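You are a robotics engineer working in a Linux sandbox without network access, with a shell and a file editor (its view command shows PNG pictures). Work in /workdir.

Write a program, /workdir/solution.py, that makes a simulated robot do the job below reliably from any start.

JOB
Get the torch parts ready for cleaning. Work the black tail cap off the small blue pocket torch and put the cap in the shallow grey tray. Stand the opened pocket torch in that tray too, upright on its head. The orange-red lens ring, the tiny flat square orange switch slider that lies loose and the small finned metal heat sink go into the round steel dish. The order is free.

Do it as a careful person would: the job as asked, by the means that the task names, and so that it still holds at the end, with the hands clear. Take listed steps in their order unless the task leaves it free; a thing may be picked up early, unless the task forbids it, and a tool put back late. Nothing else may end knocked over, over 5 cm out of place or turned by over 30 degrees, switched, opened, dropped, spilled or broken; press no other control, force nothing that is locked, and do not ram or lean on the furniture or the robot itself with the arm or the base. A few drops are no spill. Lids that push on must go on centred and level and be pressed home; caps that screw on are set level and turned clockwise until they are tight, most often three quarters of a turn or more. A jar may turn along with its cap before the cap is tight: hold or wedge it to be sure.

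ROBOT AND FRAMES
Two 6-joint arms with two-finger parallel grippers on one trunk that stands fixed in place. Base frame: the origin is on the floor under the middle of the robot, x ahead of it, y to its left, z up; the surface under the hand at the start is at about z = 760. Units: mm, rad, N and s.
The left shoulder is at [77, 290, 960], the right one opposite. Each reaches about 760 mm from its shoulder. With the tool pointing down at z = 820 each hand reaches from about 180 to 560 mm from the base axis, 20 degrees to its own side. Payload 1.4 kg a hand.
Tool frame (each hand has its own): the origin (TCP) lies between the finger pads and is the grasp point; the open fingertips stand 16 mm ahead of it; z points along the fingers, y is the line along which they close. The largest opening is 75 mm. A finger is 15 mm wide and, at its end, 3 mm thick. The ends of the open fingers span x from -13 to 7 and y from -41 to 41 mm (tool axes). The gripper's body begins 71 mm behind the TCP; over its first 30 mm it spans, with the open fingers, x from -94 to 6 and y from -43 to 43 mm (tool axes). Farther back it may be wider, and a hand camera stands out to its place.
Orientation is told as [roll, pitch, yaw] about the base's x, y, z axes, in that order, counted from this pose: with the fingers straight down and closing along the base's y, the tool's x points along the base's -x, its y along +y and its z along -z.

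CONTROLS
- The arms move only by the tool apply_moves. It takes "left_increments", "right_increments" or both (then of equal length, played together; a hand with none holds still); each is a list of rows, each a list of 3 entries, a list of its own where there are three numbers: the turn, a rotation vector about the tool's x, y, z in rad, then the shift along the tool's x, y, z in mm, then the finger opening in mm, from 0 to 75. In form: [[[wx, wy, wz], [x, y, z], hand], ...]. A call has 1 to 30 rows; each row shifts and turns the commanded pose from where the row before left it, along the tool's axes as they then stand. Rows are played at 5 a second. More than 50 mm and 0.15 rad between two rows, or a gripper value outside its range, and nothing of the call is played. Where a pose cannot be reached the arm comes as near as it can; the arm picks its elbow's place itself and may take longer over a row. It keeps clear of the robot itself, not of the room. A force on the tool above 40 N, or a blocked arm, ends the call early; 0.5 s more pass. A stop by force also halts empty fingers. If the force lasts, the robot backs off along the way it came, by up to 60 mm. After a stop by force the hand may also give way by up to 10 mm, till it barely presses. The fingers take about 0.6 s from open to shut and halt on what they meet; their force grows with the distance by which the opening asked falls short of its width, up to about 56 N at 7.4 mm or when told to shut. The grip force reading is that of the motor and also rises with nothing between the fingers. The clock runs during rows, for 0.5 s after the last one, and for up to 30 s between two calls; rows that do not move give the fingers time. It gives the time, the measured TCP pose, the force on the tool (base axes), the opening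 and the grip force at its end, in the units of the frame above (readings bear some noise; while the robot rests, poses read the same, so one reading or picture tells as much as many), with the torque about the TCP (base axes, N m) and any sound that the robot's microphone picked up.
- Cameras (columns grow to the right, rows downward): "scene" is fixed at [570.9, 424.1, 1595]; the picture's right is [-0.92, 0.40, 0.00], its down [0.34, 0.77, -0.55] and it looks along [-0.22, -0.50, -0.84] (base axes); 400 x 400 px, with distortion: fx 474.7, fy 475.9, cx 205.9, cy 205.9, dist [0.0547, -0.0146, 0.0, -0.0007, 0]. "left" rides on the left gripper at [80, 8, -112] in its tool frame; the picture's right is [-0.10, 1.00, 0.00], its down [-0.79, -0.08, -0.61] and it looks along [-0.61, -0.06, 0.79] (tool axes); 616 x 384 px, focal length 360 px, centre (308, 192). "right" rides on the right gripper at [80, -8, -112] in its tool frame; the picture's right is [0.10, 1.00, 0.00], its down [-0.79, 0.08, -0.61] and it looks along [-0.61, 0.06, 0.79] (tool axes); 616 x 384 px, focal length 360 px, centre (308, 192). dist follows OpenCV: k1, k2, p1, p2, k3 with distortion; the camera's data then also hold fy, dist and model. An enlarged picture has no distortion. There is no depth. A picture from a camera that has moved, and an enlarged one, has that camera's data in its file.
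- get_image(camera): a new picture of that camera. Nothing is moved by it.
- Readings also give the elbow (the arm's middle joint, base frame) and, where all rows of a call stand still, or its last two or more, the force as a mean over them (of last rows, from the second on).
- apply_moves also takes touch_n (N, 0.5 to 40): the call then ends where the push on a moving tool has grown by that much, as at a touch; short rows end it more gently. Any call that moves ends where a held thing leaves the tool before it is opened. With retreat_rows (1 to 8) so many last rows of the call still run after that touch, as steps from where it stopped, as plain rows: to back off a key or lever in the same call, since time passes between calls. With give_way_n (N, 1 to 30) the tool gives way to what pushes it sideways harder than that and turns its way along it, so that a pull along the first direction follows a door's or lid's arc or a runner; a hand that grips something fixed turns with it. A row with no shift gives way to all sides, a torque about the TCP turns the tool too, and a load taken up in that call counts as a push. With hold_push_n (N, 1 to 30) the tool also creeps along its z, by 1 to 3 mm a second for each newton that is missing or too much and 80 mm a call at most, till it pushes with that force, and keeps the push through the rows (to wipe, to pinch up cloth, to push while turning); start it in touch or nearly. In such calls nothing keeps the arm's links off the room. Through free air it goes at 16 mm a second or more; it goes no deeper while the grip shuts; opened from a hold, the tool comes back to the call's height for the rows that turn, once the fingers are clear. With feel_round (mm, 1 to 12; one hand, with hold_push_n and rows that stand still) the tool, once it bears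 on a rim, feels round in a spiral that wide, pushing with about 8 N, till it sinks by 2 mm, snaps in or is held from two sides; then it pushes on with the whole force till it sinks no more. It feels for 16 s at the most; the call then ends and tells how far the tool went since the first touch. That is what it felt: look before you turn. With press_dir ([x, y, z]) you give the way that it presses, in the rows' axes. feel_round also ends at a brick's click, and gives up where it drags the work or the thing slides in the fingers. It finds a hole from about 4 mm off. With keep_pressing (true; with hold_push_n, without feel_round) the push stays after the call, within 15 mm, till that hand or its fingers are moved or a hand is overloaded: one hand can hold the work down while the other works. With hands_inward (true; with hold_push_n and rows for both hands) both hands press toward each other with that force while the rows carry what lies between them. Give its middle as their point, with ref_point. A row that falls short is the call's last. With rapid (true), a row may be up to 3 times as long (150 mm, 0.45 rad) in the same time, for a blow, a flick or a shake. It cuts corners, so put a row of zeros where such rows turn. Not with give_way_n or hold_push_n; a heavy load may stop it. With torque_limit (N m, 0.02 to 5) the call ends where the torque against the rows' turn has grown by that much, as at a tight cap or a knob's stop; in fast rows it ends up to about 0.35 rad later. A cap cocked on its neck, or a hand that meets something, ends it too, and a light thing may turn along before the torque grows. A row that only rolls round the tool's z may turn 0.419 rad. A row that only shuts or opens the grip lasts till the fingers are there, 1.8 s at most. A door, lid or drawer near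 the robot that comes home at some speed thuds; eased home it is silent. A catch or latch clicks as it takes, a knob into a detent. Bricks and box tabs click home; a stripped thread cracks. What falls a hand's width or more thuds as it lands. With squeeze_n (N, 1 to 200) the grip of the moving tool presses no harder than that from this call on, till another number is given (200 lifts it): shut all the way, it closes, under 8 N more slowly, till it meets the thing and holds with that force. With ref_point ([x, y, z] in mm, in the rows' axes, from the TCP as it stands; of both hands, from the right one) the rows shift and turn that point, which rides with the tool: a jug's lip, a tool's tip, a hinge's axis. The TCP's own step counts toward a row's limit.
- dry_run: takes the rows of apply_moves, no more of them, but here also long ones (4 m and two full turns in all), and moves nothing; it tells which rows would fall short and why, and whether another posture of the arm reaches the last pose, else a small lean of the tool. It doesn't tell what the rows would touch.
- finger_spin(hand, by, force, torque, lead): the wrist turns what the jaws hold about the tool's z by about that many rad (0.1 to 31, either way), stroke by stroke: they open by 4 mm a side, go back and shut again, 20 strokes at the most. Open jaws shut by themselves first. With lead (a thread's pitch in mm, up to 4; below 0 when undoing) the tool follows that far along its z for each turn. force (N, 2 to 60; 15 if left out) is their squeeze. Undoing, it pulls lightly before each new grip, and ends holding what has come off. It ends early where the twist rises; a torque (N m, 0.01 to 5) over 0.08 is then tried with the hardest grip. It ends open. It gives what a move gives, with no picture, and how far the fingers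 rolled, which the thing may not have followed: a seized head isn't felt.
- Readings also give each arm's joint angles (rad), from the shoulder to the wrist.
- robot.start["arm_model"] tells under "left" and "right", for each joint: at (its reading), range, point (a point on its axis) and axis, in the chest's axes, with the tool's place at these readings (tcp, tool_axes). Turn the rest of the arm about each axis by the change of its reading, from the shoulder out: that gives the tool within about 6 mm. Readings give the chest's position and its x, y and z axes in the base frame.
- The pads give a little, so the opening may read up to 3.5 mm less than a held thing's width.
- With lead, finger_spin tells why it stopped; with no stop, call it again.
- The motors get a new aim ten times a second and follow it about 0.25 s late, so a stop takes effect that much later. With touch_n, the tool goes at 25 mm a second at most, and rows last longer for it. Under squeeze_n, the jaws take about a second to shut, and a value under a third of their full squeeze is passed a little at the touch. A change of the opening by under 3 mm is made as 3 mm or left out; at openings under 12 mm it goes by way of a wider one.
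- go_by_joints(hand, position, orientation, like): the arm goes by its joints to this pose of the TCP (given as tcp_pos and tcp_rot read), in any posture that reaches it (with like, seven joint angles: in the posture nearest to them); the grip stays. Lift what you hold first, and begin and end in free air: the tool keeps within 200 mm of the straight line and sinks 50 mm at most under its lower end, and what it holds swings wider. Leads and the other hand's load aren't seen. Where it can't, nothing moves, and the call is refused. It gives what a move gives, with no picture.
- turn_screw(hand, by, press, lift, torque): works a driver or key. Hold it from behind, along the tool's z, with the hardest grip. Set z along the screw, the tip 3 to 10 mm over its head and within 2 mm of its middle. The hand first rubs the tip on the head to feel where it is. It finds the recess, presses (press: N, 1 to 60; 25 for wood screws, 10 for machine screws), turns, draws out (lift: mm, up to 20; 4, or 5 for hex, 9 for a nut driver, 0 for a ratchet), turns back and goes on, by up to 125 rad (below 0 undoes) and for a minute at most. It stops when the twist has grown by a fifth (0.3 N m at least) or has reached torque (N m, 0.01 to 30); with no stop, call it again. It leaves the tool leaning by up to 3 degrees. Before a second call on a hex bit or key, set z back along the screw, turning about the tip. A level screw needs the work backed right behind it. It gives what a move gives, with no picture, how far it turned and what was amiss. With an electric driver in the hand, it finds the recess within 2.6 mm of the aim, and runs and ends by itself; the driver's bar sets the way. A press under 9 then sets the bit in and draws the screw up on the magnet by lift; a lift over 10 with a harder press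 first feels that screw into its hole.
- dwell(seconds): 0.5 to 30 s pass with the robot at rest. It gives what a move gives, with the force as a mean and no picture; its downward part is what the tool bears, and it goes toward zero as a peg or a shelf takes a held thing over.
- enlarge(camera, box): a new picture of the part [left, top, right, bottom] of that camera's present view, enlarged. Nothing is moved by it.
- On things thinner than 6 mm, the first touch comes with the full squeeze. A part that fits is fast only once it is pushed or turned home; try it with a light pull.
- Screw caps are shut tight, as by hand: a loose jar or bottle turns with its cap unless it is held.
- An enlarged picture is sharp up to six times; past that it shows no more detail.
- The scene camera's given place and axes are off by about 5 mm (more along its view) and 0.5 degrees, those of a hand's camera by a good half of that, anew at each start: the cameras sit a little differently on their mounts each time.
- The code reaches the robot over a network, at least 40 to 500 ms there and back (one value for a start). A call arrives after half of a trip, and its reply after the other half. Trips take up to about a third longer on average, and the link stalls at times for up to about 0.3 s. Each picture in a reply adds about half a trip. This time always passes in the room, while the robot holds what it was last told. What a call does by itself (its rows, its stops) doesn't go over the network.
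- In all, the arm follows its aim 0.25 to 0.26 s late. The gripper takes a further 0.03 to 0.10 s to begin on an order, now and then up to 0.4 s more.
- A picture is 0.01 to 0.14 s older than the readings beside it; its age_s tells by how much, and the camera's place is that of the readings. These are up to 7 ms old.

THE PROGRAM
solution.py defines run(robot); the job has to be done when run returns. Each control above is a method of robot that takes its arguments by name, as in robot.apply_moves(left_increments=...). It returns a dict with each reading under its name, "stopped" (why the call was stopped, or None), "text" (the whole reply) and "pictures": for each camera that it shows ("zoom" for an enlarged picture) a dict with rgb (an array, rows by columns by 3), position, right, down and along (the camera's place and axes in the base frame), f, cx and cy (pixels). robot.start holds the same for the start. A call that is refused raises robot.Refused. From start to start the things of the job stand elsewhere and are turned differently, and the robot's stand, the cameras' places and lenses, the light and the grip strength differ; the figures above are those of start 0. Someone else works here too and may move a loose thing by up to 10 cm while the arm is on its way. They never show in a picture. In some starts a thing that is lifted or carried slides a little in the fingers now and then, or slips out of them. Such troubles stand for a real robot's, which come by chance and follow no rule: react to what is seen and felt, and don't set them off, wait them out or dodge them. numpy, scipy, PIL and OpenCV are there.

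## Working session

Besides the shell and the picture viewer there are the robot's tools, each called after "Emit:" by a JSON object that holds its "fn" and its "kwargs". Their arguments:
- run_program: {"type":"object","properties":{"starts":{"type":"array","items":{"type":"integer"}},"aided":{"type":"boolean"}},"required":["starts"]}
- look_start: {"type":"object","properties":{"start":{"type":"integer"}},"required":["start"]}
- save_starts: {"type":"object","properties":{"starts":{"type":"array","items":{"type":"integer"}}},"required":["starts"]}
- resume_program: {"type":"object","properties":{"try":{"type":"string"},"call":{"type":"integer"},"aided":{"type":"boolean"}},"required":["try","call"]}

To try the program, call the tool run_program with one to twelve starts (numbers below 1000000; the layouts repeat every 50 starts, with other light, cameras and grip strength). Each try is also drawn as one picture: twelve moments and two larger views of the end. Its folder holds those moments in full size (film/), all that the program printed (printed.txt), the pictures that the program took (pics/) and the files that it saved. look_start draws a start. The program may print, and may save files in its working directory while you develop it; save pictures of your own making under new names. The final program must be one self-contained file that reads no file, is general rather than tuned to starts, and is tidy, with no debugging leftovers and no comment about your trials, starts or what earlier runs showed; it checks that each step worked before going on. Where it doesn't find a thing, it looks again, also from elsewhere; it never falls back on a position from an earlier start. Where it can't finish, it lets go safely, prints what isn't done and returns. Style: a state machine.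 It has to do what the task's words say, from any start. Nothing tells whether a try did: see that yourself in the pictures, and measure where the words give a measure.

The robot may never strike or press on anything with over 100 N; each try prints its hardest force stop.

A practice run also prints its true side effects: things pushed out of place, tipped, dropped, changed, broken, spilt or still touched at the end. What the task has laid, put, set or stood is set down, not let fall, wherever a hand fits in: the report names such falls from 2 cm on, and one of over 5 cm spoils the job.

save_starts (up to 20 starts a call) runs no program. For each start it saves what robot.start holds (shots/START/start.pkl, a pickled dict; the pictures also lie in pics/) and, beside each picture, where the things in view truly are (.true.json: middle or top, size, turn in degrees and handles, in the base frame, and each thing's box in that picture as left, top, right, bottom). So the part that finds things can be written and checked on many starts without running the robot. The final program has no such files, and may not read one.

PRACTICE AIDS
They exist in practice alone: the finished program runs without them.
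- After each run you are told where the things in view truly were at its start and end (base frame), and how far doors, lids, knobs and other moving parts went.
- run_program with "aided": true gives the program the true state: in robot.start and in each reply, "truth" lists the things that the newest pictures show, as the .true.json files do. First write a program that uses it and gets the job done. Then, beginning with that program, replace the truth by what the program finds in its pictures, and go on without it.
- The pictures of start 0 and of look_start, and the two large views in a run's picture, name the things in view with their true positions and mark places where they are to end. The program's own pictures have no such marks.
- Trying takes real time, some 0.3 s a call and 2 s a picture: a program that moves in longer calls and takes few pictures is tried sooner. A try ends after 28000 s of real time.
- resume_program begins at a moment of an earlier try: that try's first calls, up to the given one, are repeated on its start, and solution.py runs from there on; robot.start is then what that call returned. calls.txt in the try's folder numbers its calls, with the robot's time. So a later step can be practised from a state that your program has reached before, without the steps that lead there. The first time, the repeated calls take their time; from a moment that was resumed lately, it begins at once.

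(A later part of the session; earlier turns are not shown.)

```bash
cd /workdir/dev && cat p0_head.py p1*.py
```

```text
"""Get the torch parts ready for cleaning.

Poses are (position, rotation matrix) in the base frame, in mm and rad.
"""
from collections import Counter, defaultdict, namedtuple
from itertools import product

import cv2
import numpy as np
from scipy import ndimage
from scipy.spatial.transform import Rotation

TABLE = 760.0
CRUISE = TABLE + 135.0
UP = np.array([0.0, 0.0, 1.0])
DOWNWARD = np.diag([-1.0, 1.0, -1.0])
deg = np.radians


class Trouble(Exception):
    """A step did not work out."""


# ---------------------------------------------------------------- geometry

def unit(v):
    v = np.asarray(v, float)
    return v / (np.linalg.norm(v, axis=-1, keepdims=True) + 1e-12)


def turn(vector):
    """Rotation matrix of a rotation vector."""
    return cv2.Rodrigues(np.asarray(vector, float))[0]


def turn_vector(matrix):
    return Rotation.from_matrix(matrix).as_rotvec()


def swing(a, b):
    """The smallest rotation that takes direction a to direction b."""
    a, b = unit(a), unit(b)
    return turn(unit(np.cross(a, b)) * angle_between(a, b))


def angle_between(a, b):
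    return float(np.arccos(np.clip(unit(a) @ unit(b), -1, 1)))


def heading(v):
    return float(np.arctan2(v[1], v[0]))


def level(azimuth):
    return np.array([np.cos(azimuth), np.sin(azimuth), 0.0])


def wrapped(angle, period=2 * np.pi):
    return (angle + period / 2) % period - period / 2


def circle(radius, z, count=48):
    a = np.linspace(0, 2 * np.pi, count, endpoint=False)
    return np.c_[radius * np.cos(a), radius * np.sin(a), np.full(count, float(z))]


def rounded_rectangle(length, width, radius, z):
    rim = circle(radius, z, 16) @ turn(UP * np.pi / 16).T
    return rim + np.sign(rim) * [length / 2 - radius, width / 2 - radius, 0]


def flat_distance(a, b):
    return float(np.hypot(a[0] - b[0], a[1] - b[1]))


class Fit:
    """Where a thing's foot is, how it is turned, and how well a picture confirms that."""

    def __init__(self, p, R=np.eye(3), support=0.0, shown=1.0):
        self.p, self.R, self.support, self.shown = np.asarray(p, float), R, support, shown

    def place(self, points):
        return np.asarray(points, float) @ self.R.T + self.p

    def local(self, points):
        return (points - self.p) @ self.R

    def carrying(self, inner):
        """The pose of something whose pose is given in this one's frame."""
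        return Fit(self.place(inner.p), self.R @ inner.R)

    @property
    def axis(self):
        return self.R[:, 2]

    @property
    def yaw(self):
        return heading(self.R[:, 0])


def best_fit(fits):
    return max(fits, key=lambda fit: fit.support)

# ---------------------------------------------------------------- pictures

class View:
    """A colour-balanced picture with its pinhole camera and the pixels that may be used."""

    def __init__(self, rgb, eye, axes, f, centre, usable=None):
        self.eye, self.axes, self.f, self.centre = np.asarray(eye, float), axes, f, np.asarray(centre, float)
        self.usable = np.ones(rgb.shape[:2], bool) if usable is None else usable
        self.rgb = self.balanced(rgb.astype(np.float32))
        r, g, b = cv2.split(cv2.GaussianBlur(self.rgb, (0, 0), 0.8))
        grey = (r + g + b) / 3
        self.channels = {"orange": r - g, "blue": b - r, "dark": -25 * np.log(grey + 15),
                         "any": 50 * np.log(grey + 15)}
        self.grey = grey
        redness, blueness = (r - g) / (r + g + 30), (b - r) / (b + r + 15)
        self.colours = {"orange": (redness > 0.11) & (r - g > 1.2 * (g - b)) & self.usable,
                        "blue": (blueness > 0.2) & (blueness < 0.62) & (b > 1.2 * g) & (g > r) & self.usable,
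                        "dark": (grey < 52) & (blueness < 0.25) & self.usable}

    def balanced(self, rgb):
        """Scales the colours so that the light table top is a neutral grey of fixed brightness."""
        pixels = rgb[::3, ::3][self.usable[::3, ::3]]
        if len(pixels) < 20:
            return rgb
        light = pixels.min(axis=1)
        low, high = np.percentile(light, [60, 90])
        white = np.median(pixels[(light >= low) & (light <= high)], axis=0) + 1
        return rgb * np.float32(160 / white)

    def project(self, points):
        seen = (np.asarray(points, float) - self.eye) @ self.axes
        return self.f * seen[..., :2] / np.maximum(seen[..., 2:], 1.0) + self.centre - 0.5

    def ray(self, pixel):
        xy = (np.asarray(pixel, float) + 0.5 - self.centre) / self.f
        return np.concatenate([xy, np.ones_like(xy[..., :1])], axis=-1) @ self.axes.T

    def at_height(self, pixel, z):
        ray = self.ray(pixel)
        return self.eye + ray * ((z - self.eye[2]) / np.minimum(ray[..., 2:], -1e-3))

    def pixels_per_mm(self, point):
        return self.f / max((np.asarray(point) - self.eye) @ self.axes[:, 2], 1.0)

    @staticmethod
    def sample(image, pixels):
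        return ndimage.map_coordinates(image, [pixels[..., 1], pixels[..., 0]], order=1, cval=0.0)

    def shows(self, pixels):
        return ndimage.map_coordinates(self.usable, [pixels[..., 1], pixels[..., 0]], order=0, cval=False)

    def hide(self, shape, fit):
        """Takes a known thing out of all further searches."""
        pixels = self.project(fit.place(shape.hull + 4 * unit(shape.hull - shape.middle)))
        self.usable = cv2.fillConvexPoly(np.uint8(self.usable), cv2.convexHull(np.int32(pixels)), 0) > 0
        self.colours = {name: pixels & self.usable for name, pixels in self.colours.items()}

    def find_edges(self, pixels, outward, channel, reach):
        """Offset and strength of the best edge within reach of each pixel, along its outward normal."""
        steps = np.arange(-int(reach) - 2, int(reach) + 3)
        line = pixels[:, None] + steps[None, :, None] * outward[:, None]
        sideways = (outward[:, ::-1] * [1, -1])[:, None]
        profile = sum(self.sample(self.channels[channel], line + k * sideways) for k in (-1.5, 0, 1.5)) / 3
        drop = profile[:, :-2] - profile[:, 2:]
        if channel == "any":
            drop = np.abs(drop)
        shown = self.shows(line)
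        drop = drop * (shown[:, :-2] & shown[:, 2:])
        left, middle, right = drop[:, :-2], drop[:, 1:-1], drop[:, 2:]
        peaks = np.where((middle >= left) & (middle >= right), middle, 0)
        best = np.argmax(np.sqrt(np.maximum(peaks, 0)) * np.exp(-0.5 * (steps[2:-2] / reach) ** 2), axis=1)
        a, b, c = (m[np.arange(len(best)), best] for m in (left, middle, right))
        offset = steps[2:-2][best] + np.clip(0.5 * (c - a) / np.maximum(2 * b - a - c, 1e-6), -0.5, 0.5)
        strength = np.clip((peaks[np.arange(len(best)), best] - 3) / 7, 0, 1)
        return offset, strength, shown[:, len(steps) // 2]


def camera_axes(picture):
    return Rotation.from_matrix(np.array([picture["right"], picture["down"], picture["along"]]).T).as_matrix()


# ---------------------------------------------------------------- shapes

def along_polygon(corners, spacing):
    """Evenly spread points on a closed polygon, with their tangents."""
    sides = np.roll(corners, -1, axis=0) - corners
    ends = np.r_[0, np.cumsum(np.linalg.norm(sides, axis=1))]
    places = np.arange(spacing / 2, ends[-1], spacing)
    side = np.searchsorted(ends, places) - 1
    tangents = unit(sides[side])
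    return corners[side] + tangents * (places - ends[side])[:, None], tangents


class Shape:
    """A thing's form over its foot: the points of its hull, the channel that shows it and its distinct yaws."""

    def __init__(self, hull, channel, yaws=(0.0,)):
        self.hull, self.channel, self.yaws = np.vstack(hull), channel, yaws
        self.top = self.hull[:, 2].max()
        self.radius = float(np.linalg.norm(self.hull[:, :2], axis=1).max())
        self.middle = UP * self.top / 2
        self.thing, self.posture = self, Fit(np.zeros(3))

    @property
    def round(self):
        return len(self.yaws) == 1

    def gaps(self, points):
        """How far the points stay clear of the thing."""
        return np.maximum(np.hypot(points[:, 0], points[:, 1]) - self.radius,
                          np.abs(points[:, 2] - self.top / 2) - self.top / 2)


class Solid(Shape):
    """A convex thing, seen by its silhouette."""

    def __init__(self, hull, channel, spacing, yaws=(0.0,)):
        super().__init__(hull, channel, yaws)
        self.spacing = spacing

    def silhouette(self, eye):
        seen = (self.hull - eye) @ swing(UP, self.middle - eye)
        order = cv2.convexHull(np.float32(1000 * seen[:, :2] / np.maximum(seen[:, 2:], 1.0)), returnPoints=False)
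        return self.hull[order[:, 0]]

    def outline(self, eye):
        """Stretches of visible edge: (channel, points, tangents, directions to the outer side)."""
        points, tangents = along_polygon(self.silhouette(eye), self.spacing)
        return [(self.channel, points, tangents, unit(points - self.middle))]

    def patches(self, eye):
        """Convex point sets to paint in this order, each with whether it has the thing's colour."""
        return [(self.hull, True)]


class Ring(Solid):
    """An open ring: the silhouette, and the rim of the hole."""

    def __init__(self, outer, inner, height):
        super().__init__([circle(outer - 0.6, 0), circle(outer, 0.55 * height), circle(outer - 0.4, height)],
                         "orange", 2.0)
        self.hole = circle(inner, height)

    def outline(self, eye):
        near = self.hole[unit(self.hole[:, :2]) @ unit(eye[:2]) > 0.3]
        return super().outline(eye) + [("orange", near, unit(np.cross(UP, near)), -unit(near * [1, 1, 0]))]

    def patches(self, eye):
        fall = (self.hole - eye) * self.hole[0, 2] / max(eye[2] - self.hole[0, 2], 1.0) * [0.7, 0.7, 0]
        lens = np.vstack([self.hole, self.hole - fall])
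        inside = np.hypot(*lens[:, :2].T) < np.hypot(*self.hole[0, :2]) + 0.01
        inside &= np.hypot(*(lens + fall.mean(axis=0))[:, :2].T) < np.hypot(*self.hole[0, :2]) + 0.5
        return [(self.hull, True)] + ([(lens[inside], False)] if inside.sum() > 2 else [])


class Torch(Shape):
    """The pocket torch, as a profile turned about its axis: z runs from its head to its tail."""

    HEIGHTS = np.array([0.0, 12.0, 18.5, 32.0, 75.9, 76.0, 92.0])
    RADII = np.array([17.5, 17.2, 17.2, 11.8, 12.0, 12.35, 12.35])
    BLUE_FROM, BARREL_END, CAP_END, BORE = 12.0, 76.0, 92.0, 8.25

    def __init__(self, capped):
        self.rings = [circle(r, z, 24) for z, r in zip(self.HEIGHTS, self.RADII)]
        super().__init__(self.rings if capped else self.rings[:-1], "blue")
        self.capped, self.middle = capped, UP * 42.0

    def width(self, z):
        return np.interp(z, self.HEIGHTS, self.RADII)

    def crosses(self, points, directions, low, high):
        """Whether rays from these points pass through the torch between two heights."""
        path = points[:, None] + directions[:, None] * np.arange(1.5, 110, 1.5)[None, :, None]
        z = path[..., 2]
        return ((z > low) & (z < high) & (np.hypot(path[..., 0], path[..., 1]) < self.width(z) - 0.25)).any(axis=1)

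    def flanks(self, eye, low, high):
        z = np.arange(low, high, 1.5)
        r, slope = self.width(z), self.width(z + 0.05) * 10 - self.width(z - 0.05) * 10
        cosine = (r - slope * (z - eye[2])) / max(np.hypot(*eye[:2]), 1e-6)
        z, r, slope, cosine = (np.tile(v[np.abs(cosine) < 1], 2) for v in (z, r, slope, cosine))
        azimuth = heading(eye) + np.arccos(cosine) * np.repeat([1, -1], len(z) // 2)
        outward = np.c_[np.cos(azimuth), np.sin(azimuth), np.zeros(len(z))]
        return outward * r[:, None] + UP * z[:, None], unit(outward * slope[:, None] + UP), outward

    def hoop(self, z, radius, outer_side):
        points = circle(radius, z, 60)
        outward = unit(points * [1, 1, 0])
        return points, np.cross(UP, outward), outward * outer_side[0] + UP * outer_side[1]

    def outline(self, eye):
        low, high = self.BLUE_FROM, self.BARREL_END
        parts = [("blue", self.flanks(eye, low + 1, high - 1), (low, high)),
                 ("blue", self.hoop(low, self.width(low), (0, -1)), None),
                 ("blue", self.hoop(self.HEIGHTS[2], self.RADII[2], (1, 0)), (0, self.top))]
        if self.capped:
            parts += [("blue", self.hoop(high, self.RADII[-1], (0, 1)), None),
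                      ("dark", self.flanks(eye, high + 1.5, self.top - 1), (0, self.top)),
                      ("dark", self.hoop(self.top - 0.3, self.RADII[-1] - 0.3, (0, 1)), (0, self.top))]
        else:
            parts += [("blue", self.hoop(high, self.width(high - 1), (0, 1)), (0, self.top))]
        stretches = []
        for channel, (points, tangents, outward), backdrop in parts:
            sight = unit(points - eye)
            keep = ~self.crosses(points, -sight, 0, self.top)
            if backdrop:
                keep &= ~self.crosses(points, sight, *backdrop)
            else:
                keep &= np.sum(unit(points * [1, 1, 0]) * sight, axis=1) < -0.15
            stretches.append((channel, points[keep], tangents[keep], outward[keep]))
        if not self.capped and eye[2] > high + 0.3 * np.hypot(*eye[:2]):
            stretches.append(("dark", *self.hoop(high, self.BORE, (1, 0))))
        return stretches

    def patches(self, eye):
        bands = [(np.vstack(self.rings[i:i + 2]), 0 < i < 4) for i in (0, 1, 2, 3) + ((5,) if self.capped else ())]
        if not self.capped:
            bands.append((circle(self.BORE, self.top, 24), False))
        return bands if eye[2] > self.middle[2] else bands[::-1]


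class Vessel(Solid):
    """A dish or tray, seen by the two edges of its rim, the edge of its floor and its silhouette."""

    grain = 1.2

    def __init__(self, outer, inner, floor, wall, yaws):
        super().__init__([outer] + wall, "any", 3.0, yaws)
        self.floor, self.mouth = floor[0, 2], inner
        self.rims = [along_polygon(rim, self.spacing) for rim in (outer, inner)]
        self.floor_edge = along_polygon(floor, self.spacing)

    def holds(self, points):
        """How far inside the mouth these points lie, seen from above."""
        inward = np.cross(UP, unit(np.roll(self.mouth, -1, axis=0) - self.mouth))
        return (points @ inward.T - np.sum(self.mouth * inward, axis=1)).min(axis=-1)

    def gaps(self, points):
        """Gaps to the wall. Where the first of the points lies outside, the vessel counts as solid."""
        depth = self.holds(points) + 1.5
        return np.maximum((np.abs(depth) if depth[0] > 0 else -depth) - 1.5, points[:, 2] - self.top)

    def outline(self, eye):
        points, tangents = self.floor_edge
        open_to_view = self.holds(points + (eye - points) * (self.top - self.floor) / (eye[2] - self.floor)) > 0
        wall, along = along_polygon(self.silhouette(eye), self.spacing)
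        low = wall[:, 2] < self.top - 3
        edges = self.rims + [(points[open_to_view], tangents[open_to_view]), (wall[low], along[low])]
        return [("any", points, tangents, unit(points - self.middle)) for points, tangents in edges]
< truncated lines 353-421 >
...ng.patches(self.posture.local(eye))]


class Fingertips:
    """The ends of both fingers, in the tool frame, at a given opening."""

    END, CORNER = 16.0, 5.0
    EDGE = np.array([[CORNER, 5.0, 4.0], [CORNER, 2.9, END - 0.8], [CORNER, 1.8, END], [CORNER, 0, END - 0.8],
                     [CORNER - 11, 0, END - 0.8]])

    def __init__(self, opening):
        self.opening = opening

    def outline(self, eye):
        points, tangents = along_polygon(self.EDGE, 0.4)
        keep = np.abs(tangents @ unit(self.EDGE[0] - self.EDGE[-1])) < 0.999
        points, tangents = points[keep], tangents[keep]
        outward = points - self.EDGE.mean(axis=0)
        return [("dark", (points + [0, self.opening / 2, 0]) * side, tangents * side, outward * side)
                for side in ([1, 1, 1], [1, -1, 1])]


SLIDER = Solid([rounded_rectangle(14, 9, 0.8, 0.3), rounded_rectangle(14, 9, 0.8, 2.7)], "orange", 0.7,
               deg([0, 45, 90, 135]))
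CAP = Solid([circle(12.35, 0.3), circle(12.35, 15.7)], "dark", 1.0)
RING = Ring(25.0, 22.0, 11.0)
CAPPED_TORCH, OPEN_TORCH = Torch(True), Torch(False)
HEAT_SINK = HeatSink()
DISH = Vessel(circle(49.3, 40.5), circle(47.3, 40.5), circle(20, 5.5),
              [circle(47.3, 28), circle(43.7, 16), circle(32.3, 6), circle(20, 0)], [0.0])
TRAY = Vessel(rounded_rectangle(200, 150, 11, 24.5), rounded_rectangle(194, 144, 8, 24.5),
              rounded_rectangle(188, 138, 8, 4), [rounded_rectangle(196, 146, 11, 0.5)], deg(np.arange(0, 180, 2)))

# The forms in which each thing can rest, the usual one first.
FORMS = {thing: [thing] for thing in (SLIDER, CAP, RING, CAPPED_TORCH, OPEN_TORCH, HEAT_SINK, DISH, TRAY)}
FORMS[CAP].append(Tipped(CAP, [0, 90, 0], range(0, 180, 20)))
FORMS[CAPPED_TORCH].append(Tipped(CAPPED_TORCH, [0, 94, 0], range(0, 360, 12)))
FORMS[OPEN_TORCH].append(Tipped(OPEN_TORCH, [0, 95, 0], range(0, 360, 12)))
FORMS[HEAT_SINK] += [Tipped(HEAT_SINK, rotation, range(0, span, 4))
                     for rotation, span in (([90, 0, 0], 360), ([0, 90, 0], 360), ([0, 180, 0], 180))]


# ---------------------------------------------------------------- fitting shapes to pictures

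def edge_residuals(view, shape, fit, reach):
    """For the shape's outline: how far the picture's edges lie off, how clear they are, and the Jacobian."""
    found = []
    for channel, points, tangents, outward in shape.outline(fit.local(view.eye)):
        if len(points) == 0:
            continue
        places = fit.place(points)
        pixels = view.project(places)
        normal = unit(view.project(fit.place(points + 0.1 * tangents)) - pixels)[:, ::-1] * [1, -1]
        side = np.sum(normal * (view.project(fit.place(points + 0.1 * outward)) - pixels), axis=1)
        normal *= np.where(side < 0, -1, 1)[:, None]
        offset, strength, shown = view.find_edges(pixels, normal, channel, reach)
        seen = (places - view.eye) @ view.axes
        depth = np.maximum(seen[:, 2:], 1.0)
        slope = np.c_[normal, -np.sum(normal * seen[:, :2], axis=1, keepdims=True) / depth] @ view.axes.T
        slope *= view.f / depth
        found.append((offset, strength, shown, np.c_[slope, np.cross(places - fit.p, slope)]))
    return [np.concatenate(column) for column in zip(*found)]


def refine(view, shape, guess, spread, reach_mm=4.0, prior=None):
    """Fits the shape's outline to the picture's edges.

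    spread says how far the pose may lie from the prior: along x, y, z (mm), and about them (rad).
    """
    prior = prior or guess
    fit, stiffness = Fit(guess.p, guess.R), np.diag(1 / np.square(spread))
    scale = view.pixels_per_mm(guess.p)
    tolerance = max(1.0, 0.3 * scale)
    for reach in np.geomspace(max(reach_mm * scale, 3), 2 * tolerance + 1, 8):
        offset, strength, shown, jacobian = edge_residuals(view, shape, fit, reach)
        away = np.r_[fit.p - prior.p, turn_vector(fit.R @ prior.R.T)]
        step = np.zeros(6)
        for _ in range(4):
            weight = strength / (1 + ((offset - jacobian @ step) / (0.3 * reach)) ** 2)
            weight *= 30 / len(offset) / (0.12 * reach) ** 2
            step = np.linalg.solve(jacobian.T * weight @ jacobian + stiffness,
                                   jacobian.T * weight @ offset - stiffness @ away)
        fit = Fit(fit.p + step[:3], turn(step[3:]) @ fit.R)
    offset, strength, shown, _ = edge_residuals(view, shape, fit, 2 * tolerance + 1)
    agreeing = (strength > 0.2) & (np.abs(offset) < 1.3 * tolerance)
    return Fit(fit.p, fit.R, agreeing[shown].sum() / max(shown.sum(), 1), shown.mean())


def painted(view, shape, fit):
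    """The pixels where the shape's colour should show."""
    mask = np.zeros(view.usable.shape, np.uint8)
    for points, coloured in shape.patches(fit.local(view.eye)):
        hull = cv2.convexHull(np.int32(np.clip(view.project(fit.place(points)), -4000, 4000) * 8))
        cv2.fillConvexPoly(mask, hull, int(coloured), shift=3)
    return mask > 0


def colour_match(view, shape, fit):
    """Overlap, from 0 to 1, of the shape's colour as expected and as seen in and round it."""
    expected = painted(view, shape, fit) & view.usable
    margin = 2 * int(3 * min(view.pixels_per_mm(fit.p), 10)) + 3
    around = cv2.dilate(expected.astype(np.uint8), np.ones((margin, margin), np.uint8)) > 0
    seen = view.colours[shape.channel] & around
    return (seen & expected).sum() / max((seen | expected).sum(), 1)


def moved_to_pixel(view, shape, fit, pixel, on_table):
    """The fit shifted, over the table or across the view, so that its middle shows at the pixel."""
    middle = fit.place(shape.middle)
    if on_table:
        place = view.at_height(pixel, middle[2])
    else:
        place = view.eye + unit(view.ray(pixel)) * np.linalg.norm(middle - view.eye)
    return Fit(fit.p + place - middle, fit.R)


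def centred_on_colour(view, shape, fit, within_mm, on_table):
    """The fit shifted to where its painted shape covers most of its colour."""
    expected = painted(view, shape, fit)
    rows, columns = np.nonzero(expected)
    if len(rows) < 4:
        return fit
    reach = int(min(within_mm * view.pixels_per_mm(fit.p), 150)) + 1
    evidence = np.pad(np.float32(view.colours[shape.channel]) - np.float32(0.4) * view.usable, reach)
    top, bottom, left, right = rows.min(), rows.max() + 1, columns.min(), columns.max() + 1
    score = cv2.matchTemplate(evidence[top:bottom + 2 * reach, left:right + 2 * reach],
                              np.float32(expected[top:bottom, left:right]), cv2.TM_CCORR)
    shift = np.array(cv2.minMaxLoc(score)[3]) - reach
    return moved_to_pixel(view, shape, fit, view.project(fit.place(shape.middle)) + shift, on_table)


def find_coloured(view, shape, guess, spread, within_mm, on_table=True):
    """The best fit of a coloured thing near the guess, or None."""
    count, _, stats, middles = cv2.connectedComponentsWithStats(np.uint8(view.colours[shape.channel]))
    seeds = [guess]
    for i in 1 + np.argsort(-stats[1:count, cv2.CC_STAT_AREA])[:40]:
        seed = moved_to_pixel(view, shape, guess, middles[i], on_table)
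        if np.linalg.norm(seed.p - guess.p) < within_mm and min(np.linalg.norm(seed.p - s.p) for s in seeds) > 6:
            if 0.15 < stats[i, cv2.CC_STAT_AREA] / max(painted(view, shape, seed).sum(), 1) < 4:
                seeds.append(seed)
    best, best_score = None, 0.0
    for seed in seeds:
        starts = [centred_on_colour(view, shape, Fit(seed.p, seed.R @ turn(UP * yaw)), 20, on_table)
                  for yaw in shape.yaws]
        matches = np.array([colour_match(view, shape, start) for start in starts])
        for start in (starts[i] for i in np.argsort(-matches)[:5] if matches[i] > 0.2):
            fit = refine(view, shape, start, spread, min(5.0, shape.radius / 3))
            fit = refine(view, shape, fit, spread, min(2.0, shape.radius / 6), start)
            match = colour_match(view, shape, fit)
            plausible = min(match + 0.15, fit.support, fit.shown) > 0.38
            fit.support = (fit.support + match) / 2
            score = fit.support * min(fit.shown + 0.4, 1)
            if plausible and fit.support > 0.46 and score > best_score:
                best, best_score = fit, score
    return best


def find_by_edges(view, shape, guess, spread):
    """The best fit of a thing's outline close to the guess, however little of its colour shows, or None."""
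    seeds = [Fit(guess.p + view.axes[:, :2] @ shift, guess.R) for shift in product((-10, 0, 10), repeat=2)]
    fit = best_fit(refine(view, shape, refine(view, shape, seed, spread, 6.0, guess), spread, 2.0, guess)
                   for seed in seeds)
    return fit if min(fit.support, fit.shown) > 0.5 else None


class Plan:
    """A picture laid out on a frame's xy plane, with the direction of its edges (as a doubled angle)."""

    def __init__(self, view, frame, half, grain):
        self.frame, self.low, self.grain, self.eye = frame, -np.broadcast_to(half, 2), grain, view.eye
        x, y = np.meshgrid(*(np.arange(low, -low, grain) for low in self.low))
        places = frame.place(np.dstack([x, y, np.zeros_like(x)]))
        self.pixels = pixels = view.project(places)
        scale = view.pixels_per_mm(frame.p) * grain
        image = view.sample(cv2.GaussianBlur(view.channels["any"], (0, 0), max(0.4 * scale - 0.4, 0.1)), pixels)
        shown = view.shows(pixels) & ((places - view.eye) @ view.axes[:, 2] > 1)
        self.shown = np.float32(cv2.erode(np.uint8(shown), np.ones((5, 5), np.uint8)))
        gx, gy = (cv2.Sobel(image, cv2.CV_32F, *order) / 8 for order in ((1, 0), (0, 1)))
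        faint = float(1.6 * np.clip(scale, 0.33, 1.0)) ** 2
        self.steepness = np.hypot(gx, gy) * self.shown
        self.field = np.dstack([gx * gx - gy * gy, 2 * gx * gy]) * (self.shown / (gx * gx + gy * gy + faint))[..., None]

    def place(self, cell):
        return self.frame.place(np.r_[self.low + np.asarray(cell, float) * self.grain, 0])

    def cast(self, points):
        """Where points in space show in the plan, in cells."""
        eye = self.frame.local(self.eye)
        sight = self.frame.local(points) - eye
        return ((eye - sight * eye[2] / sight[:, 2:])[:, :2] - self.low) / self.grain

    def match(self, shape, fit, within_mm, unseen_cost):
        """The shift in the plane at which the edges agree best with the fit's outline, and how well they do."""
        points, tangents = (np.vstack([stretch[k] for stretch in shape.outline(fit.local(self.eye))]) for k in (1, 2))
        cells = self.cast(fit.place(points))
        across = unit(self.cast(fit.place(points + 0.1 * tangents)) - cells) @ [1j, -1]
        cells = np.round(cells).astype(int)
        corner = cells.min(axis=0)
        if any(np.ptp(cells, axis=0) >= self.shown.shape[::-1]):
            return np.zeros(3), 0.0
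        columns, rows = (cells - corner).T
        pattern = np.zeros((rows.max() + 1, columns.max() + 1, 3), np.float32)
        np.add.at(pattern, (rows, columns), np.c_[(across ** 2).real, (across ** 2).imag, np.ones(len(rows))])
        pattern /= np.maximum(pattern[..., 2:], 1)
        shown = cv2.matchTemplate(self.shown, pattern[..., 2].copy(), cv2.TM_CCORR)
        score = cv2.matchTemplate(self.field, pattern[..., :2].copy(), cv2.TM_CCORR)
        score /= shown + unseen_cost * (pattern[..., 2].sum() - shown)
        near_x, near_y = (np.abs(np.arange(count) - zero) * self.grain <= reach
                          for count, zero, reach in zip(score.shape[::-1], corner, np.broadcast_to(within_mm, 2)))
        _, top, _, cell = cv2.minMaxLoc(score, np.uint8(np.outer(near_y, near_x)))
        return self.frame.R[:, :2] @ (cell - corner) * self.grain, top


def find_outlined(view, shape, guess, within_mm, yaws, unseen_cost):
    """The best match of a thing's edges on the table near the guess; its support tells how good that is."""
    plan = Plan(view, Fit(guess.p + UP * shape.top), within_mm + shape.radius + 25, shape.grain)
    fits = []
    for yaw in yaws:
        shift, score = plan.match(shape, Fit(guess.p, turn(UP * yaw)), within_mm, unseen_cost)
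        fits.append(Fit(guess.p + shift, turn(UP * yaw), score))
    return best_fit(fits)


def plan_across(view, shape, fit, within_mm):
    """The picture round a thing, laid out square to the line of sight."""
    middle = fit.place(shape.middle)
    return Plan(view, Fit(middle, swing(UP, view.eye - middle)), within_mm + 1.3 * shape.radius + 5, shape.grain)


def find_by_size(view, shape, guess, within_mm, height_doubt):
    """Matches of a thing's edges near the line of sight to the guess, at several distances, the likeliest first."""
    plan, found = plan_across(view, shape, guess, within_mm), []
    for share, yaw in product(np.geomspace(1 / 1.2, 1.2, 13), [0] if shape.round else deg(np.arange(-10, 11, 5))):
        fit = Fit(guess.p + (plan.frame.p - view.eye) * (share - 1), guess.R @ turn(UP * yaw))
        shift, fit.support = plan.match(shape, fit, within_mm, 0.1)
        fit.p += shift * share
        found.append((fit.support / share - 0.01 * ((fit.p - guess.p)[2] / (1 + 1.5 * height_doubt)) ** 2, fit))
    return [fit for _, fit in sorted(found, key=lambda item: -item[0])]


def settled(view, shape, seed):
    """A rough match of a thing's edges, fitted closely and judged anew."""
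    spread = [30, 30, 30, 0.06, 0.06, 0.01]
    fit = refine(view, shape, refine(view, shape, seed, spread, 6.0), spread, 2.0, seed)
    if min(fit.support, fit.shown) < 0.33:
        return Fit(fit.p, fit.R)
    return Fit(fit.p, fit.R, plan_across(view, shape, fit, 5).match(shape, fit, shape.grain, 0.1)[1])


def locate(view, shape, guess, within_mm, height_doubt, known=False):
    """A thing that rests on a level surface near the guess, or None.

    Of a known thing the yaw is about right already, and a small part in view is enough.
    """
    if shape.channel != "any":
        spread = [30, 30, height_doubt, 0.008 * height_doubt, 0.008 * height_doubt, 0.5]
        reach = np.linalg.norm(within_mm) * (1.7 if known else 1.0)
        return find_coloured(view, shape, Fit(guess.p, turn(UP * guess.yaw)), spread, reach)
    if not known:
        fit = find_outlined(view, shape, guess, within_mm, shape.yaws, 0.4)
        if flat_distance(fit.p, guess.p) > 30:
            fit = find_outlined(view, shape, fit, 45, shape.yaws, 0.4)
    elif shape is TRAY:
        fit = best_fit(find_outlined(view, shape, Fit(guess.p + UP * z), within_mm,
                                     guess.yaw + deg(np.arange(-10, 11, 2)), 0.1)
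                       for z in height_doubt * np.linspace(-3, 3, 5))
    else:
        seeds = find_by_size(view, shape, guess, within_mm, height_doubt)
        fit = best_fit(settled(view, shape, seed) for seed in seeds[:5]) if shape is DISH else seeds[0]
    return fit if fit.support > (0.55 if known and shape is DISH else 0.44) else None
```

```bash
cd /workdir/dev && cat p4_plan.py p3_scene.py
```

```text
# ---------------------------------------------------------------- choosing how the hand comes in

def filled(corners):
    """Points spread through the hull of these corners."""
    return np.vstack([np.linspace(a, b, 9) for i, a in enumerate(corners) for b in corners[:i]])


FINGER_POINTS = filled(Hand.FINGER)
BODY_POINTS = np.vstack([filled(np.array([[x, y, -71.0] for x in (-94, 6) for y in (-60, 60)])),
                         filled(np.array([[x, y, z] for x in (60, 96) for y in (-22, 22) for z in (-130.0, -96.0)]))])
TOE = np.array([Fingertips.CORNER, 0.0, Fingertips.END])

# Heights on the torch's axis, and the tool's points that are brought there.
HEAD_GRIP, CAP_GRIP, TWIST_GRIP, BARREL_GRIP = 9.0, 82.0, 79.0, 69.0
HEAD_PAD, TAIL_PAD, TWIST_PAD = np.array([-4.0, 0, 4]), np.array([-3.0, 0, 5]), np.array([-1.0, 0, 16])

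# A tool that leans more reaches farther, but sees little of the table and cannot hand the torch over.
FLAT_LEAN = deg(46)

# How a resting thing is taken: the tool's azimuth counted from the thing's own, the width that the fingers meet,
# the point of the thing's floor where they meet it, and by how much they turn it as they shut.
Grip = namedtuple("Grip", "twist width anchor skew", defaults=(np.zeros(3), 0.0))


class Way:
    """A way for a hand to meet a spot: the tool's azimuth and lean, and the tool's point that comes to the spot."""

    def __init__(self, hand, spot, azimuth, lean, point, opening, cost, grip=None):
        self.hand, self.spot, self.azimuth, self.lean, self.point = hand, spot, azimuth, lean, point
        self.opening, self.cost, self.grip = opening, cost, grip

    def pose(self):
        R = tool_axes(self.azimuth, self.lean)
        return self.spot - R @ self.point, R

    def is_like(self, other):
        return (self.hand is other.hand and flat_distance(self.spot, other.spot) < 35
                and abs(wrapped(self.azimuth - other.azimuth)) < deg(20))

    def within_reach(self, spare):
        p, R = self.pose()
        return self.hand.reaches(p, R, spare) and self.hand.reaches(drawn_back(p, R), R)

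    def clearance(self, obstacles):
        """The least gap to other things. A load comes straight down, an empty hand along its fingers."""
        p, R = self.pose()
        finger = FINGER_POINTS + [0, self.opening / 2, 0]
        points = np.vstack([finger, finger * [1, -1, 1], BODY_POINTS])
        if self.hand.load and not self.grip:
            points = np.vstack([points, self.hand.held.place(self.hand.load.hull)])
        else:
            points = np.vstack([points - UP * back for back in (0, 12, 25, 45, 70)])
        lowest = (p + BODY_POINTS @ R.T)[:, 2].min() - TABLE
        return min([lowest] + [shape.gaps(fit.local(p + points @ R.T)).min() for shape, fit in obstacles])

    def catches(self, obstacles):
        """Whether the fingers would take another thing along as they shut."""
        p, R = self.pose()
        tips = np.array([[5, y, 14] for y in np.arange(-self.opening / 2, self.opening / 2, 2.0)])
        return any(shape.gaps(fit.local(p + tips @ R.T)).min() < 0.5 for shape, fit in obstacles)


def best_way(ways, obstacles):
    """The cheapest way, with a price on coming near other things or the end of the arm's reach. None if none goes."""
    best, best_cost = None, np.inf
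    for way in sorted(ways, key=lambda w: w.cost):
        if way.cost >= best_cost:
            break
        cost = way.cost + 0.3 * max(16 - way.clearance(obstacles), 0) ** 2
        if way.grip and way.catches(obstacles):
            cost += 400
        for spare, price in ((12, 80), (28, 18), (45, 0)):
            if cost + price < best_cost and way.within_reach(spare):
                best, best_cost = way, cost + price
    return best


def tail_grip_point(height, lean):
    """Where the torch's foot lies in the frame of a tool that holds it at this height with this lean."""
    return TAIL_PAD + height * np.array([np.sin(lean), 0, np.cos(lean)])


def toe_point(lean):
    """Where a low thing's foot lies in the frame of a tool whose fingertips stand on the table beside it."""
    return TOE + 5 * np.cos(2 * lean) * np.array([-np.cos(lean), 0, np.sin(lean)])


def ways_to_tail(hand, torch, fit, cost):
    """Ways to take the standing torch by its upper end."""
    height = CAP_GRIP if torch.capped else BARREL_GRIP
    prices = {lean: abs(lean - 28) if deg(lean) < FLAT_LEAN else 5 * lean - 130 for lean in range(20, 66, 5)}
    return [Way(hand, fit.p, hand.azimuth(fit.p) + deg(side), deg(lean), tail_grip_point(height, deg(lean)),
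                Hand.OPEN, cost + price + abs(side) / 3, Grip(0.0, 24.5, UP * height))
            for lean, price in prices.items() for side in range(-45, 46, 15)]


def ways_to_pinch(hand, fit, grips, leans, best_lean, cost):
    """Ways to take a low thing with the fingertips on the table."""
    ways = []
    for grip in grips:
        spot = fit.place(grip.anchor)
        ahead = hand.azimuth(spot)
        side = wrapped(fit.yaw + grip.twist - ahead)
        for lean, room in product(leans, (25, 15) if abs(side) < deg(112) else ()):
            opening = min(grip.width + room + 40 * abs(grip.skew), Hand.OPEN)
            price = abs(lean - best_lean) + 8 * abs(side) + 40 * abs(grip.skew) + 2 * grip.width - room / 2
            ways.append(Way(hand, spot, ahead + side, deg(lean), toe_point(deg(lean)), opening, cost + price, grip))
    return ways


def ways_to_take(hands, form, fit):
    """Ways to take a resting thing. The first of the hands is the one that should have it."""
    leans, ways = range(10, 51, 5), []
    for hand, cost in zip(hands, (0, 100)):
        if isinstance(form, Torch):
            ways += ways_to_tail(hand, form, fit, cost)
        elif isinstance(form.thing, Torch):
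            head, barrel = form.posture.place(np.outer([HEAD_GRIP, form.thing.top - 19], UP)) * [1, 1, 0]
            across = [Grip(deg(end - skew), 25.5, barrel, deg(skew)) for end in (0, 180) for skew in range(-45, 46, 15)]
            ways += ways_to_pinch(hand, fit, across, leans, 28, 130 + cost / 5)
            far_off = [Grip(deg(-skew), 35.0, head, deg(skew)) for skew in range(-45, 46, 15)]
            ways += ways_to_pinch(hand, fit, far_off, (40, 45, 50), 40, 250)
            if hand.side == "left":
                ways += ways_to_pinch(hand, fit, [Grip(0.0, 35.0, head)], (0, 5, 10, 15), 0, 0)
        else:
            twists = deg(np.arange(0, 360, 15 if form.round else 90))
            grips = [Grip(twist, np.ptp(form.hull @ level(twist + np.pi / 2))) for twist in twists]
            ways += ways_to_pinch(hand, fit, grips, leans, 14, cost)
    return ways


def ways_to_put(hand, spots, leans, best_lean, room, sides=(-30, 0, 30)):
    """Ways to set the load down at these spots, which are given with their costs. Angles are in degrees."""
    points = {lean: hand.resting_point(tool_axes(0, deg(lean))) for lean in leans}
    return [Way(hand, spot, hand.azimuth(spot) + deg(side), deg(lean), points[lean],
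                min(hand.load_width + room, Hand.OPEN), cost + abs(lean - best_lean) + abs(side) / 3)
            for (spot, cost), lean, side in product(spots, leans, sides)]


def viewing_pose(hand, place, azimuth, ahead):
    """A pose, as upright as the arm allows, that aims the fingers so many mm short of a place on the table."""
    for lean in deg(np.arange(5, 51, 5)):
        R = tool_axes(azimuth, lean)
        p = drawn_back(place - R @ [-ahead, 0, 0], R, CRUISE + 20)
        if hand.reaches(p, R, 35):
            return p, R
    raise Trouble(f"out of the {hand.side} arm's reach")


# ---------------------------------------------------------------- finding things on the table

AREA_LOW, AREA_HIGH = np.array([260.0, -540.0]), np.array([750.0, 460.0])
AREA_MIDDLE = np.r_[(AREA_LOW + AREA_HIGH) / 2, TABLE]


class Overview:
    """The fixed camera."""

    PIXELS_PER_MM = 1.15

    def __init__(self, rig):
        self.rig = rig
        picture = rig.start["pictures"]["scene"]
        self.whole, self.size = self.view_of(picture), np.array(picture["rgb"].shape[1::-1])

    @staticmethod
    def view_of(picture):
        return View(picture["rgb"], picture["position"], camera_axes(picture), picture["f"],
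                    (picture["cx"], picture["cy"]))

    def look(self, at=None, radius=0.0):
        """A close-up round a point, or else a view of the whole work area."""
        if at is None:
            return self.mosaic()
        half = radius * self.whole.pixels_per_mm(at)
        box = box_round(self.whole.project(at) + [[-half], [half]], self.size, 1 / 6)
        return self.view_of(self.rig.picture("scene", box))

    def mosaic(self):
        """One sharp view, put together from enlarged pictures."""
        whole = self.rig.picture("scene")["rgb"]
        corners = [[x, y, TABLE] for x in (AREA_LOW[0], AREA_HIGH[0]) for y in (AREA_LOW[1], AREA_HIGH[1])]
        pixels = np.clip(self.whole.project(corners), 0, self.size)
        low, high = pixels.min(axis=0), pixels.max(axis=0)
        zoom = max(self.PIXELS_PER_MM / self.whole.pixels_per_mm(AREA_MIDDLE), 1.0)
        side = np.floor(self.size / zoom)
        f = self.whole.f * zoom
        centre = (self.whole.centre - low) * zoom
        canvas = np.zeros((*np.int32((high - low) * zoom)[::-1], 4), np.uint8)
        counts = np.ceil((high - low) / (side - 4)).astype(int)
        for cell in np.ndindex(*counts):
            corner = np.clip(low - 2 + np.array(cell) * (side - 4), 0, self.size - side).astype(int)
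            (left, top), (right, bottom) = corner, corner + side.astype(int)
            tile = self.rig.picture("scene", [left, top, right, bottom])
            gain = whole[top:bottom, left:right].mean(axis=(0, 1)) / (tile["rgb"].mean(axis=(0, 1)) + 0.1)
            layer = np.uint8(np.dstack([np.clip(tile["rgb"] * gain, 0, 255), np.ones(tile["rgb"].shape[:2])]))
            scale = f / tile["f"]
            shift = centre - 0.5 - scale * (np.array([tile["cx"], tile["cy"]]) - 0.5)
            cv2.warpAffine(layer, np.c_[scale * np.eye(2), shift], canvas.shape[1::-1], canvas,
                           cv2.INTER_LINEAR, cv2.BORDER_TRANSPARENT)
        return View(canvas[..., :3], self.whole.eye, self.whole.axes, f, centre, canvas[..., 3] > 0)


def table_edge(view):
    """How far ahead of the robot the light table top begins."""
    x = np.arange(AREA_LOW[0], 430, 5.0)
    places = [[[a, y, TABLE] for y in range(-250, 251, 10)] for a in x]
    grey = np.percentile(view.sample(view.grey, view.project(places)), 70, axis=1)
    return x[np.argmin(np.cumsum(grey - 125))]


def likely_spots(view, shape):
    """Places where a small thing may lie, the likeliest first: patches of its size on a bare ground."""
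    plan = Plan(view, Fit(AREA_MIDDLE + shape.middle), (AREA_HIGH - AREA_LOW) / 2, 1.0)
    busy, grey = np.minimum(plan.steepness / 5, 1), view.sample(view.grey, plan.pixels)
    bare = (1 - busy) * (grey > 85)
    if shape.channel == "any":
        look = (busy + np.clip((130 - grey) / 40, 0, 1) * plan.shown) / 2
    else:
        look = view.sample(np.float32(view.colours[shape.channel]), plan.pixels)

    def mean(image, radii):
        return cv2.blur(image, (int(radii * shape.radius) | 1,) * 2)

    def around(image):
        return (4.6 ** 2 * mean(image, 4.6) - 3.0 ** 2 * mean(image, 3.0)) / (4.6 ** 2 - 3.0 ** 2)

    score = cv2.GaussianBlur((mean(look, 1.3) - around(look)) * np.minimum(around(bare) + 0.3, 1), (0, 0), 1.5)
    peaks = np.argwhere((score == ndimage.maximum_filter(score, 31)) & (score > 0.17))
    return [plan.place(cell[::-1]) - shape.middle for cell in sorted(peaks, key=lambda c: -score[tuple(c)])]


def is_loose_slider(view, fit):
    """Whether the fit covers the slider's shade of orange, alone on a bare ground: no red lead, icon or switch."""
    inside = painted(view, SLIDER, fit)
    distance = cv2.distanceTransform(np.uint8(~inside), cv2.DIST_L2, 3) / view.pixels_per_mm(fit.p)
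    ground = (distance > 2) & (distance < 7) & view.usable
    bare = (view.grey > 65) & (np.ptp(view.rgb, axis=2) < 0.3 * (view.grey + 15))
    r, g, b = np.median(view.rgb[inside], axis=0)
    return (0.04 < (g - b) / (r - g + 1) < 0.45 and np.sum(bare & ground) > 0.6 * ground.sum()
            and np.sum(view.colours["orange"] & ground) < 0.12 * ground.sum())


def find_thing(camera, view, forms, height_doubt):
    """A thing in one of these forms, as (form, fit), or None. Small things are checked in close-ups."""

    def best_of(picture, guess, within, least):
        found = []
        for form in forms:
            fit = locate(picture, form, Fit(guess), within, height_doubt)
            if fit and fit.support > least:
                found.append((form, fit))
                if fit.support > 0.8:
                    break
        return max(found, key=lambda item: item[1].support, default=None)

    if forms[0].radius > 16:
        return best_of(view, AREA_MIDDLE, (AREA_HIGH - AREA_LOW) / 2, 0.44 if forms[0].channel == "any" else 0.6)
    for spot in likely_spots(view, forms[0])[:7]:
        close_up = camera.look(spot, 30)
        found = best_of(close_up, spot, 15, 0.75 if forms[0] is CAP else 0.62)
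        if found and found[1].shown > 0.8 and flat_distance(found[1].p, spot) < 30:
            if forms[0] is not SLIDER or is_loose_slider(close_up, found[1]):
                return found
    return None


def cap_darkness(view, torch):
    """How much is dark of the place that only the cap would darken, on the tail of a torch in this pose."""
    tail = torch.carrying(Fit(UP * Torch.BARREL_END))
    bore = Solid([circle(Torch.BORE + 1, 0)], "dark", 1.0)
    place = painted(view, CAP, tail) & ~painted(view, CAPPED_TORCH, torch) & ~painted(view, bore, tail)
    return np.count_nonzero(view.colours["dark"] & place) / max(np.count_nonzero(place), 1)


def shows_in_dish(view, part, dish):
    """Whether the view into the dish shows this part."""
    floor = Fit(dish.p + UP * DISH.floor)
    if part.channel == "any":
        view.usable = view.usable & ~ndimage.binary_dilation(view.colours["orange"], iterations=3)
        return any(find_outlined(view, form, floor, 30, form.yaws, 0.4).support > 0.43 for form in FORMS[part])
    mouth = cv2.fillConvexPoly(np.zeros(view.usable.shape, np.uint8), np.int32(view.project(dish.place(DISH.mouth))), 1)
    area = np.count_nonzero(view.colours[part.channel] & (mouth > 0))
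    return 0.42 < area / max(painted(view, part, floor).sum(), 1) < 6
```

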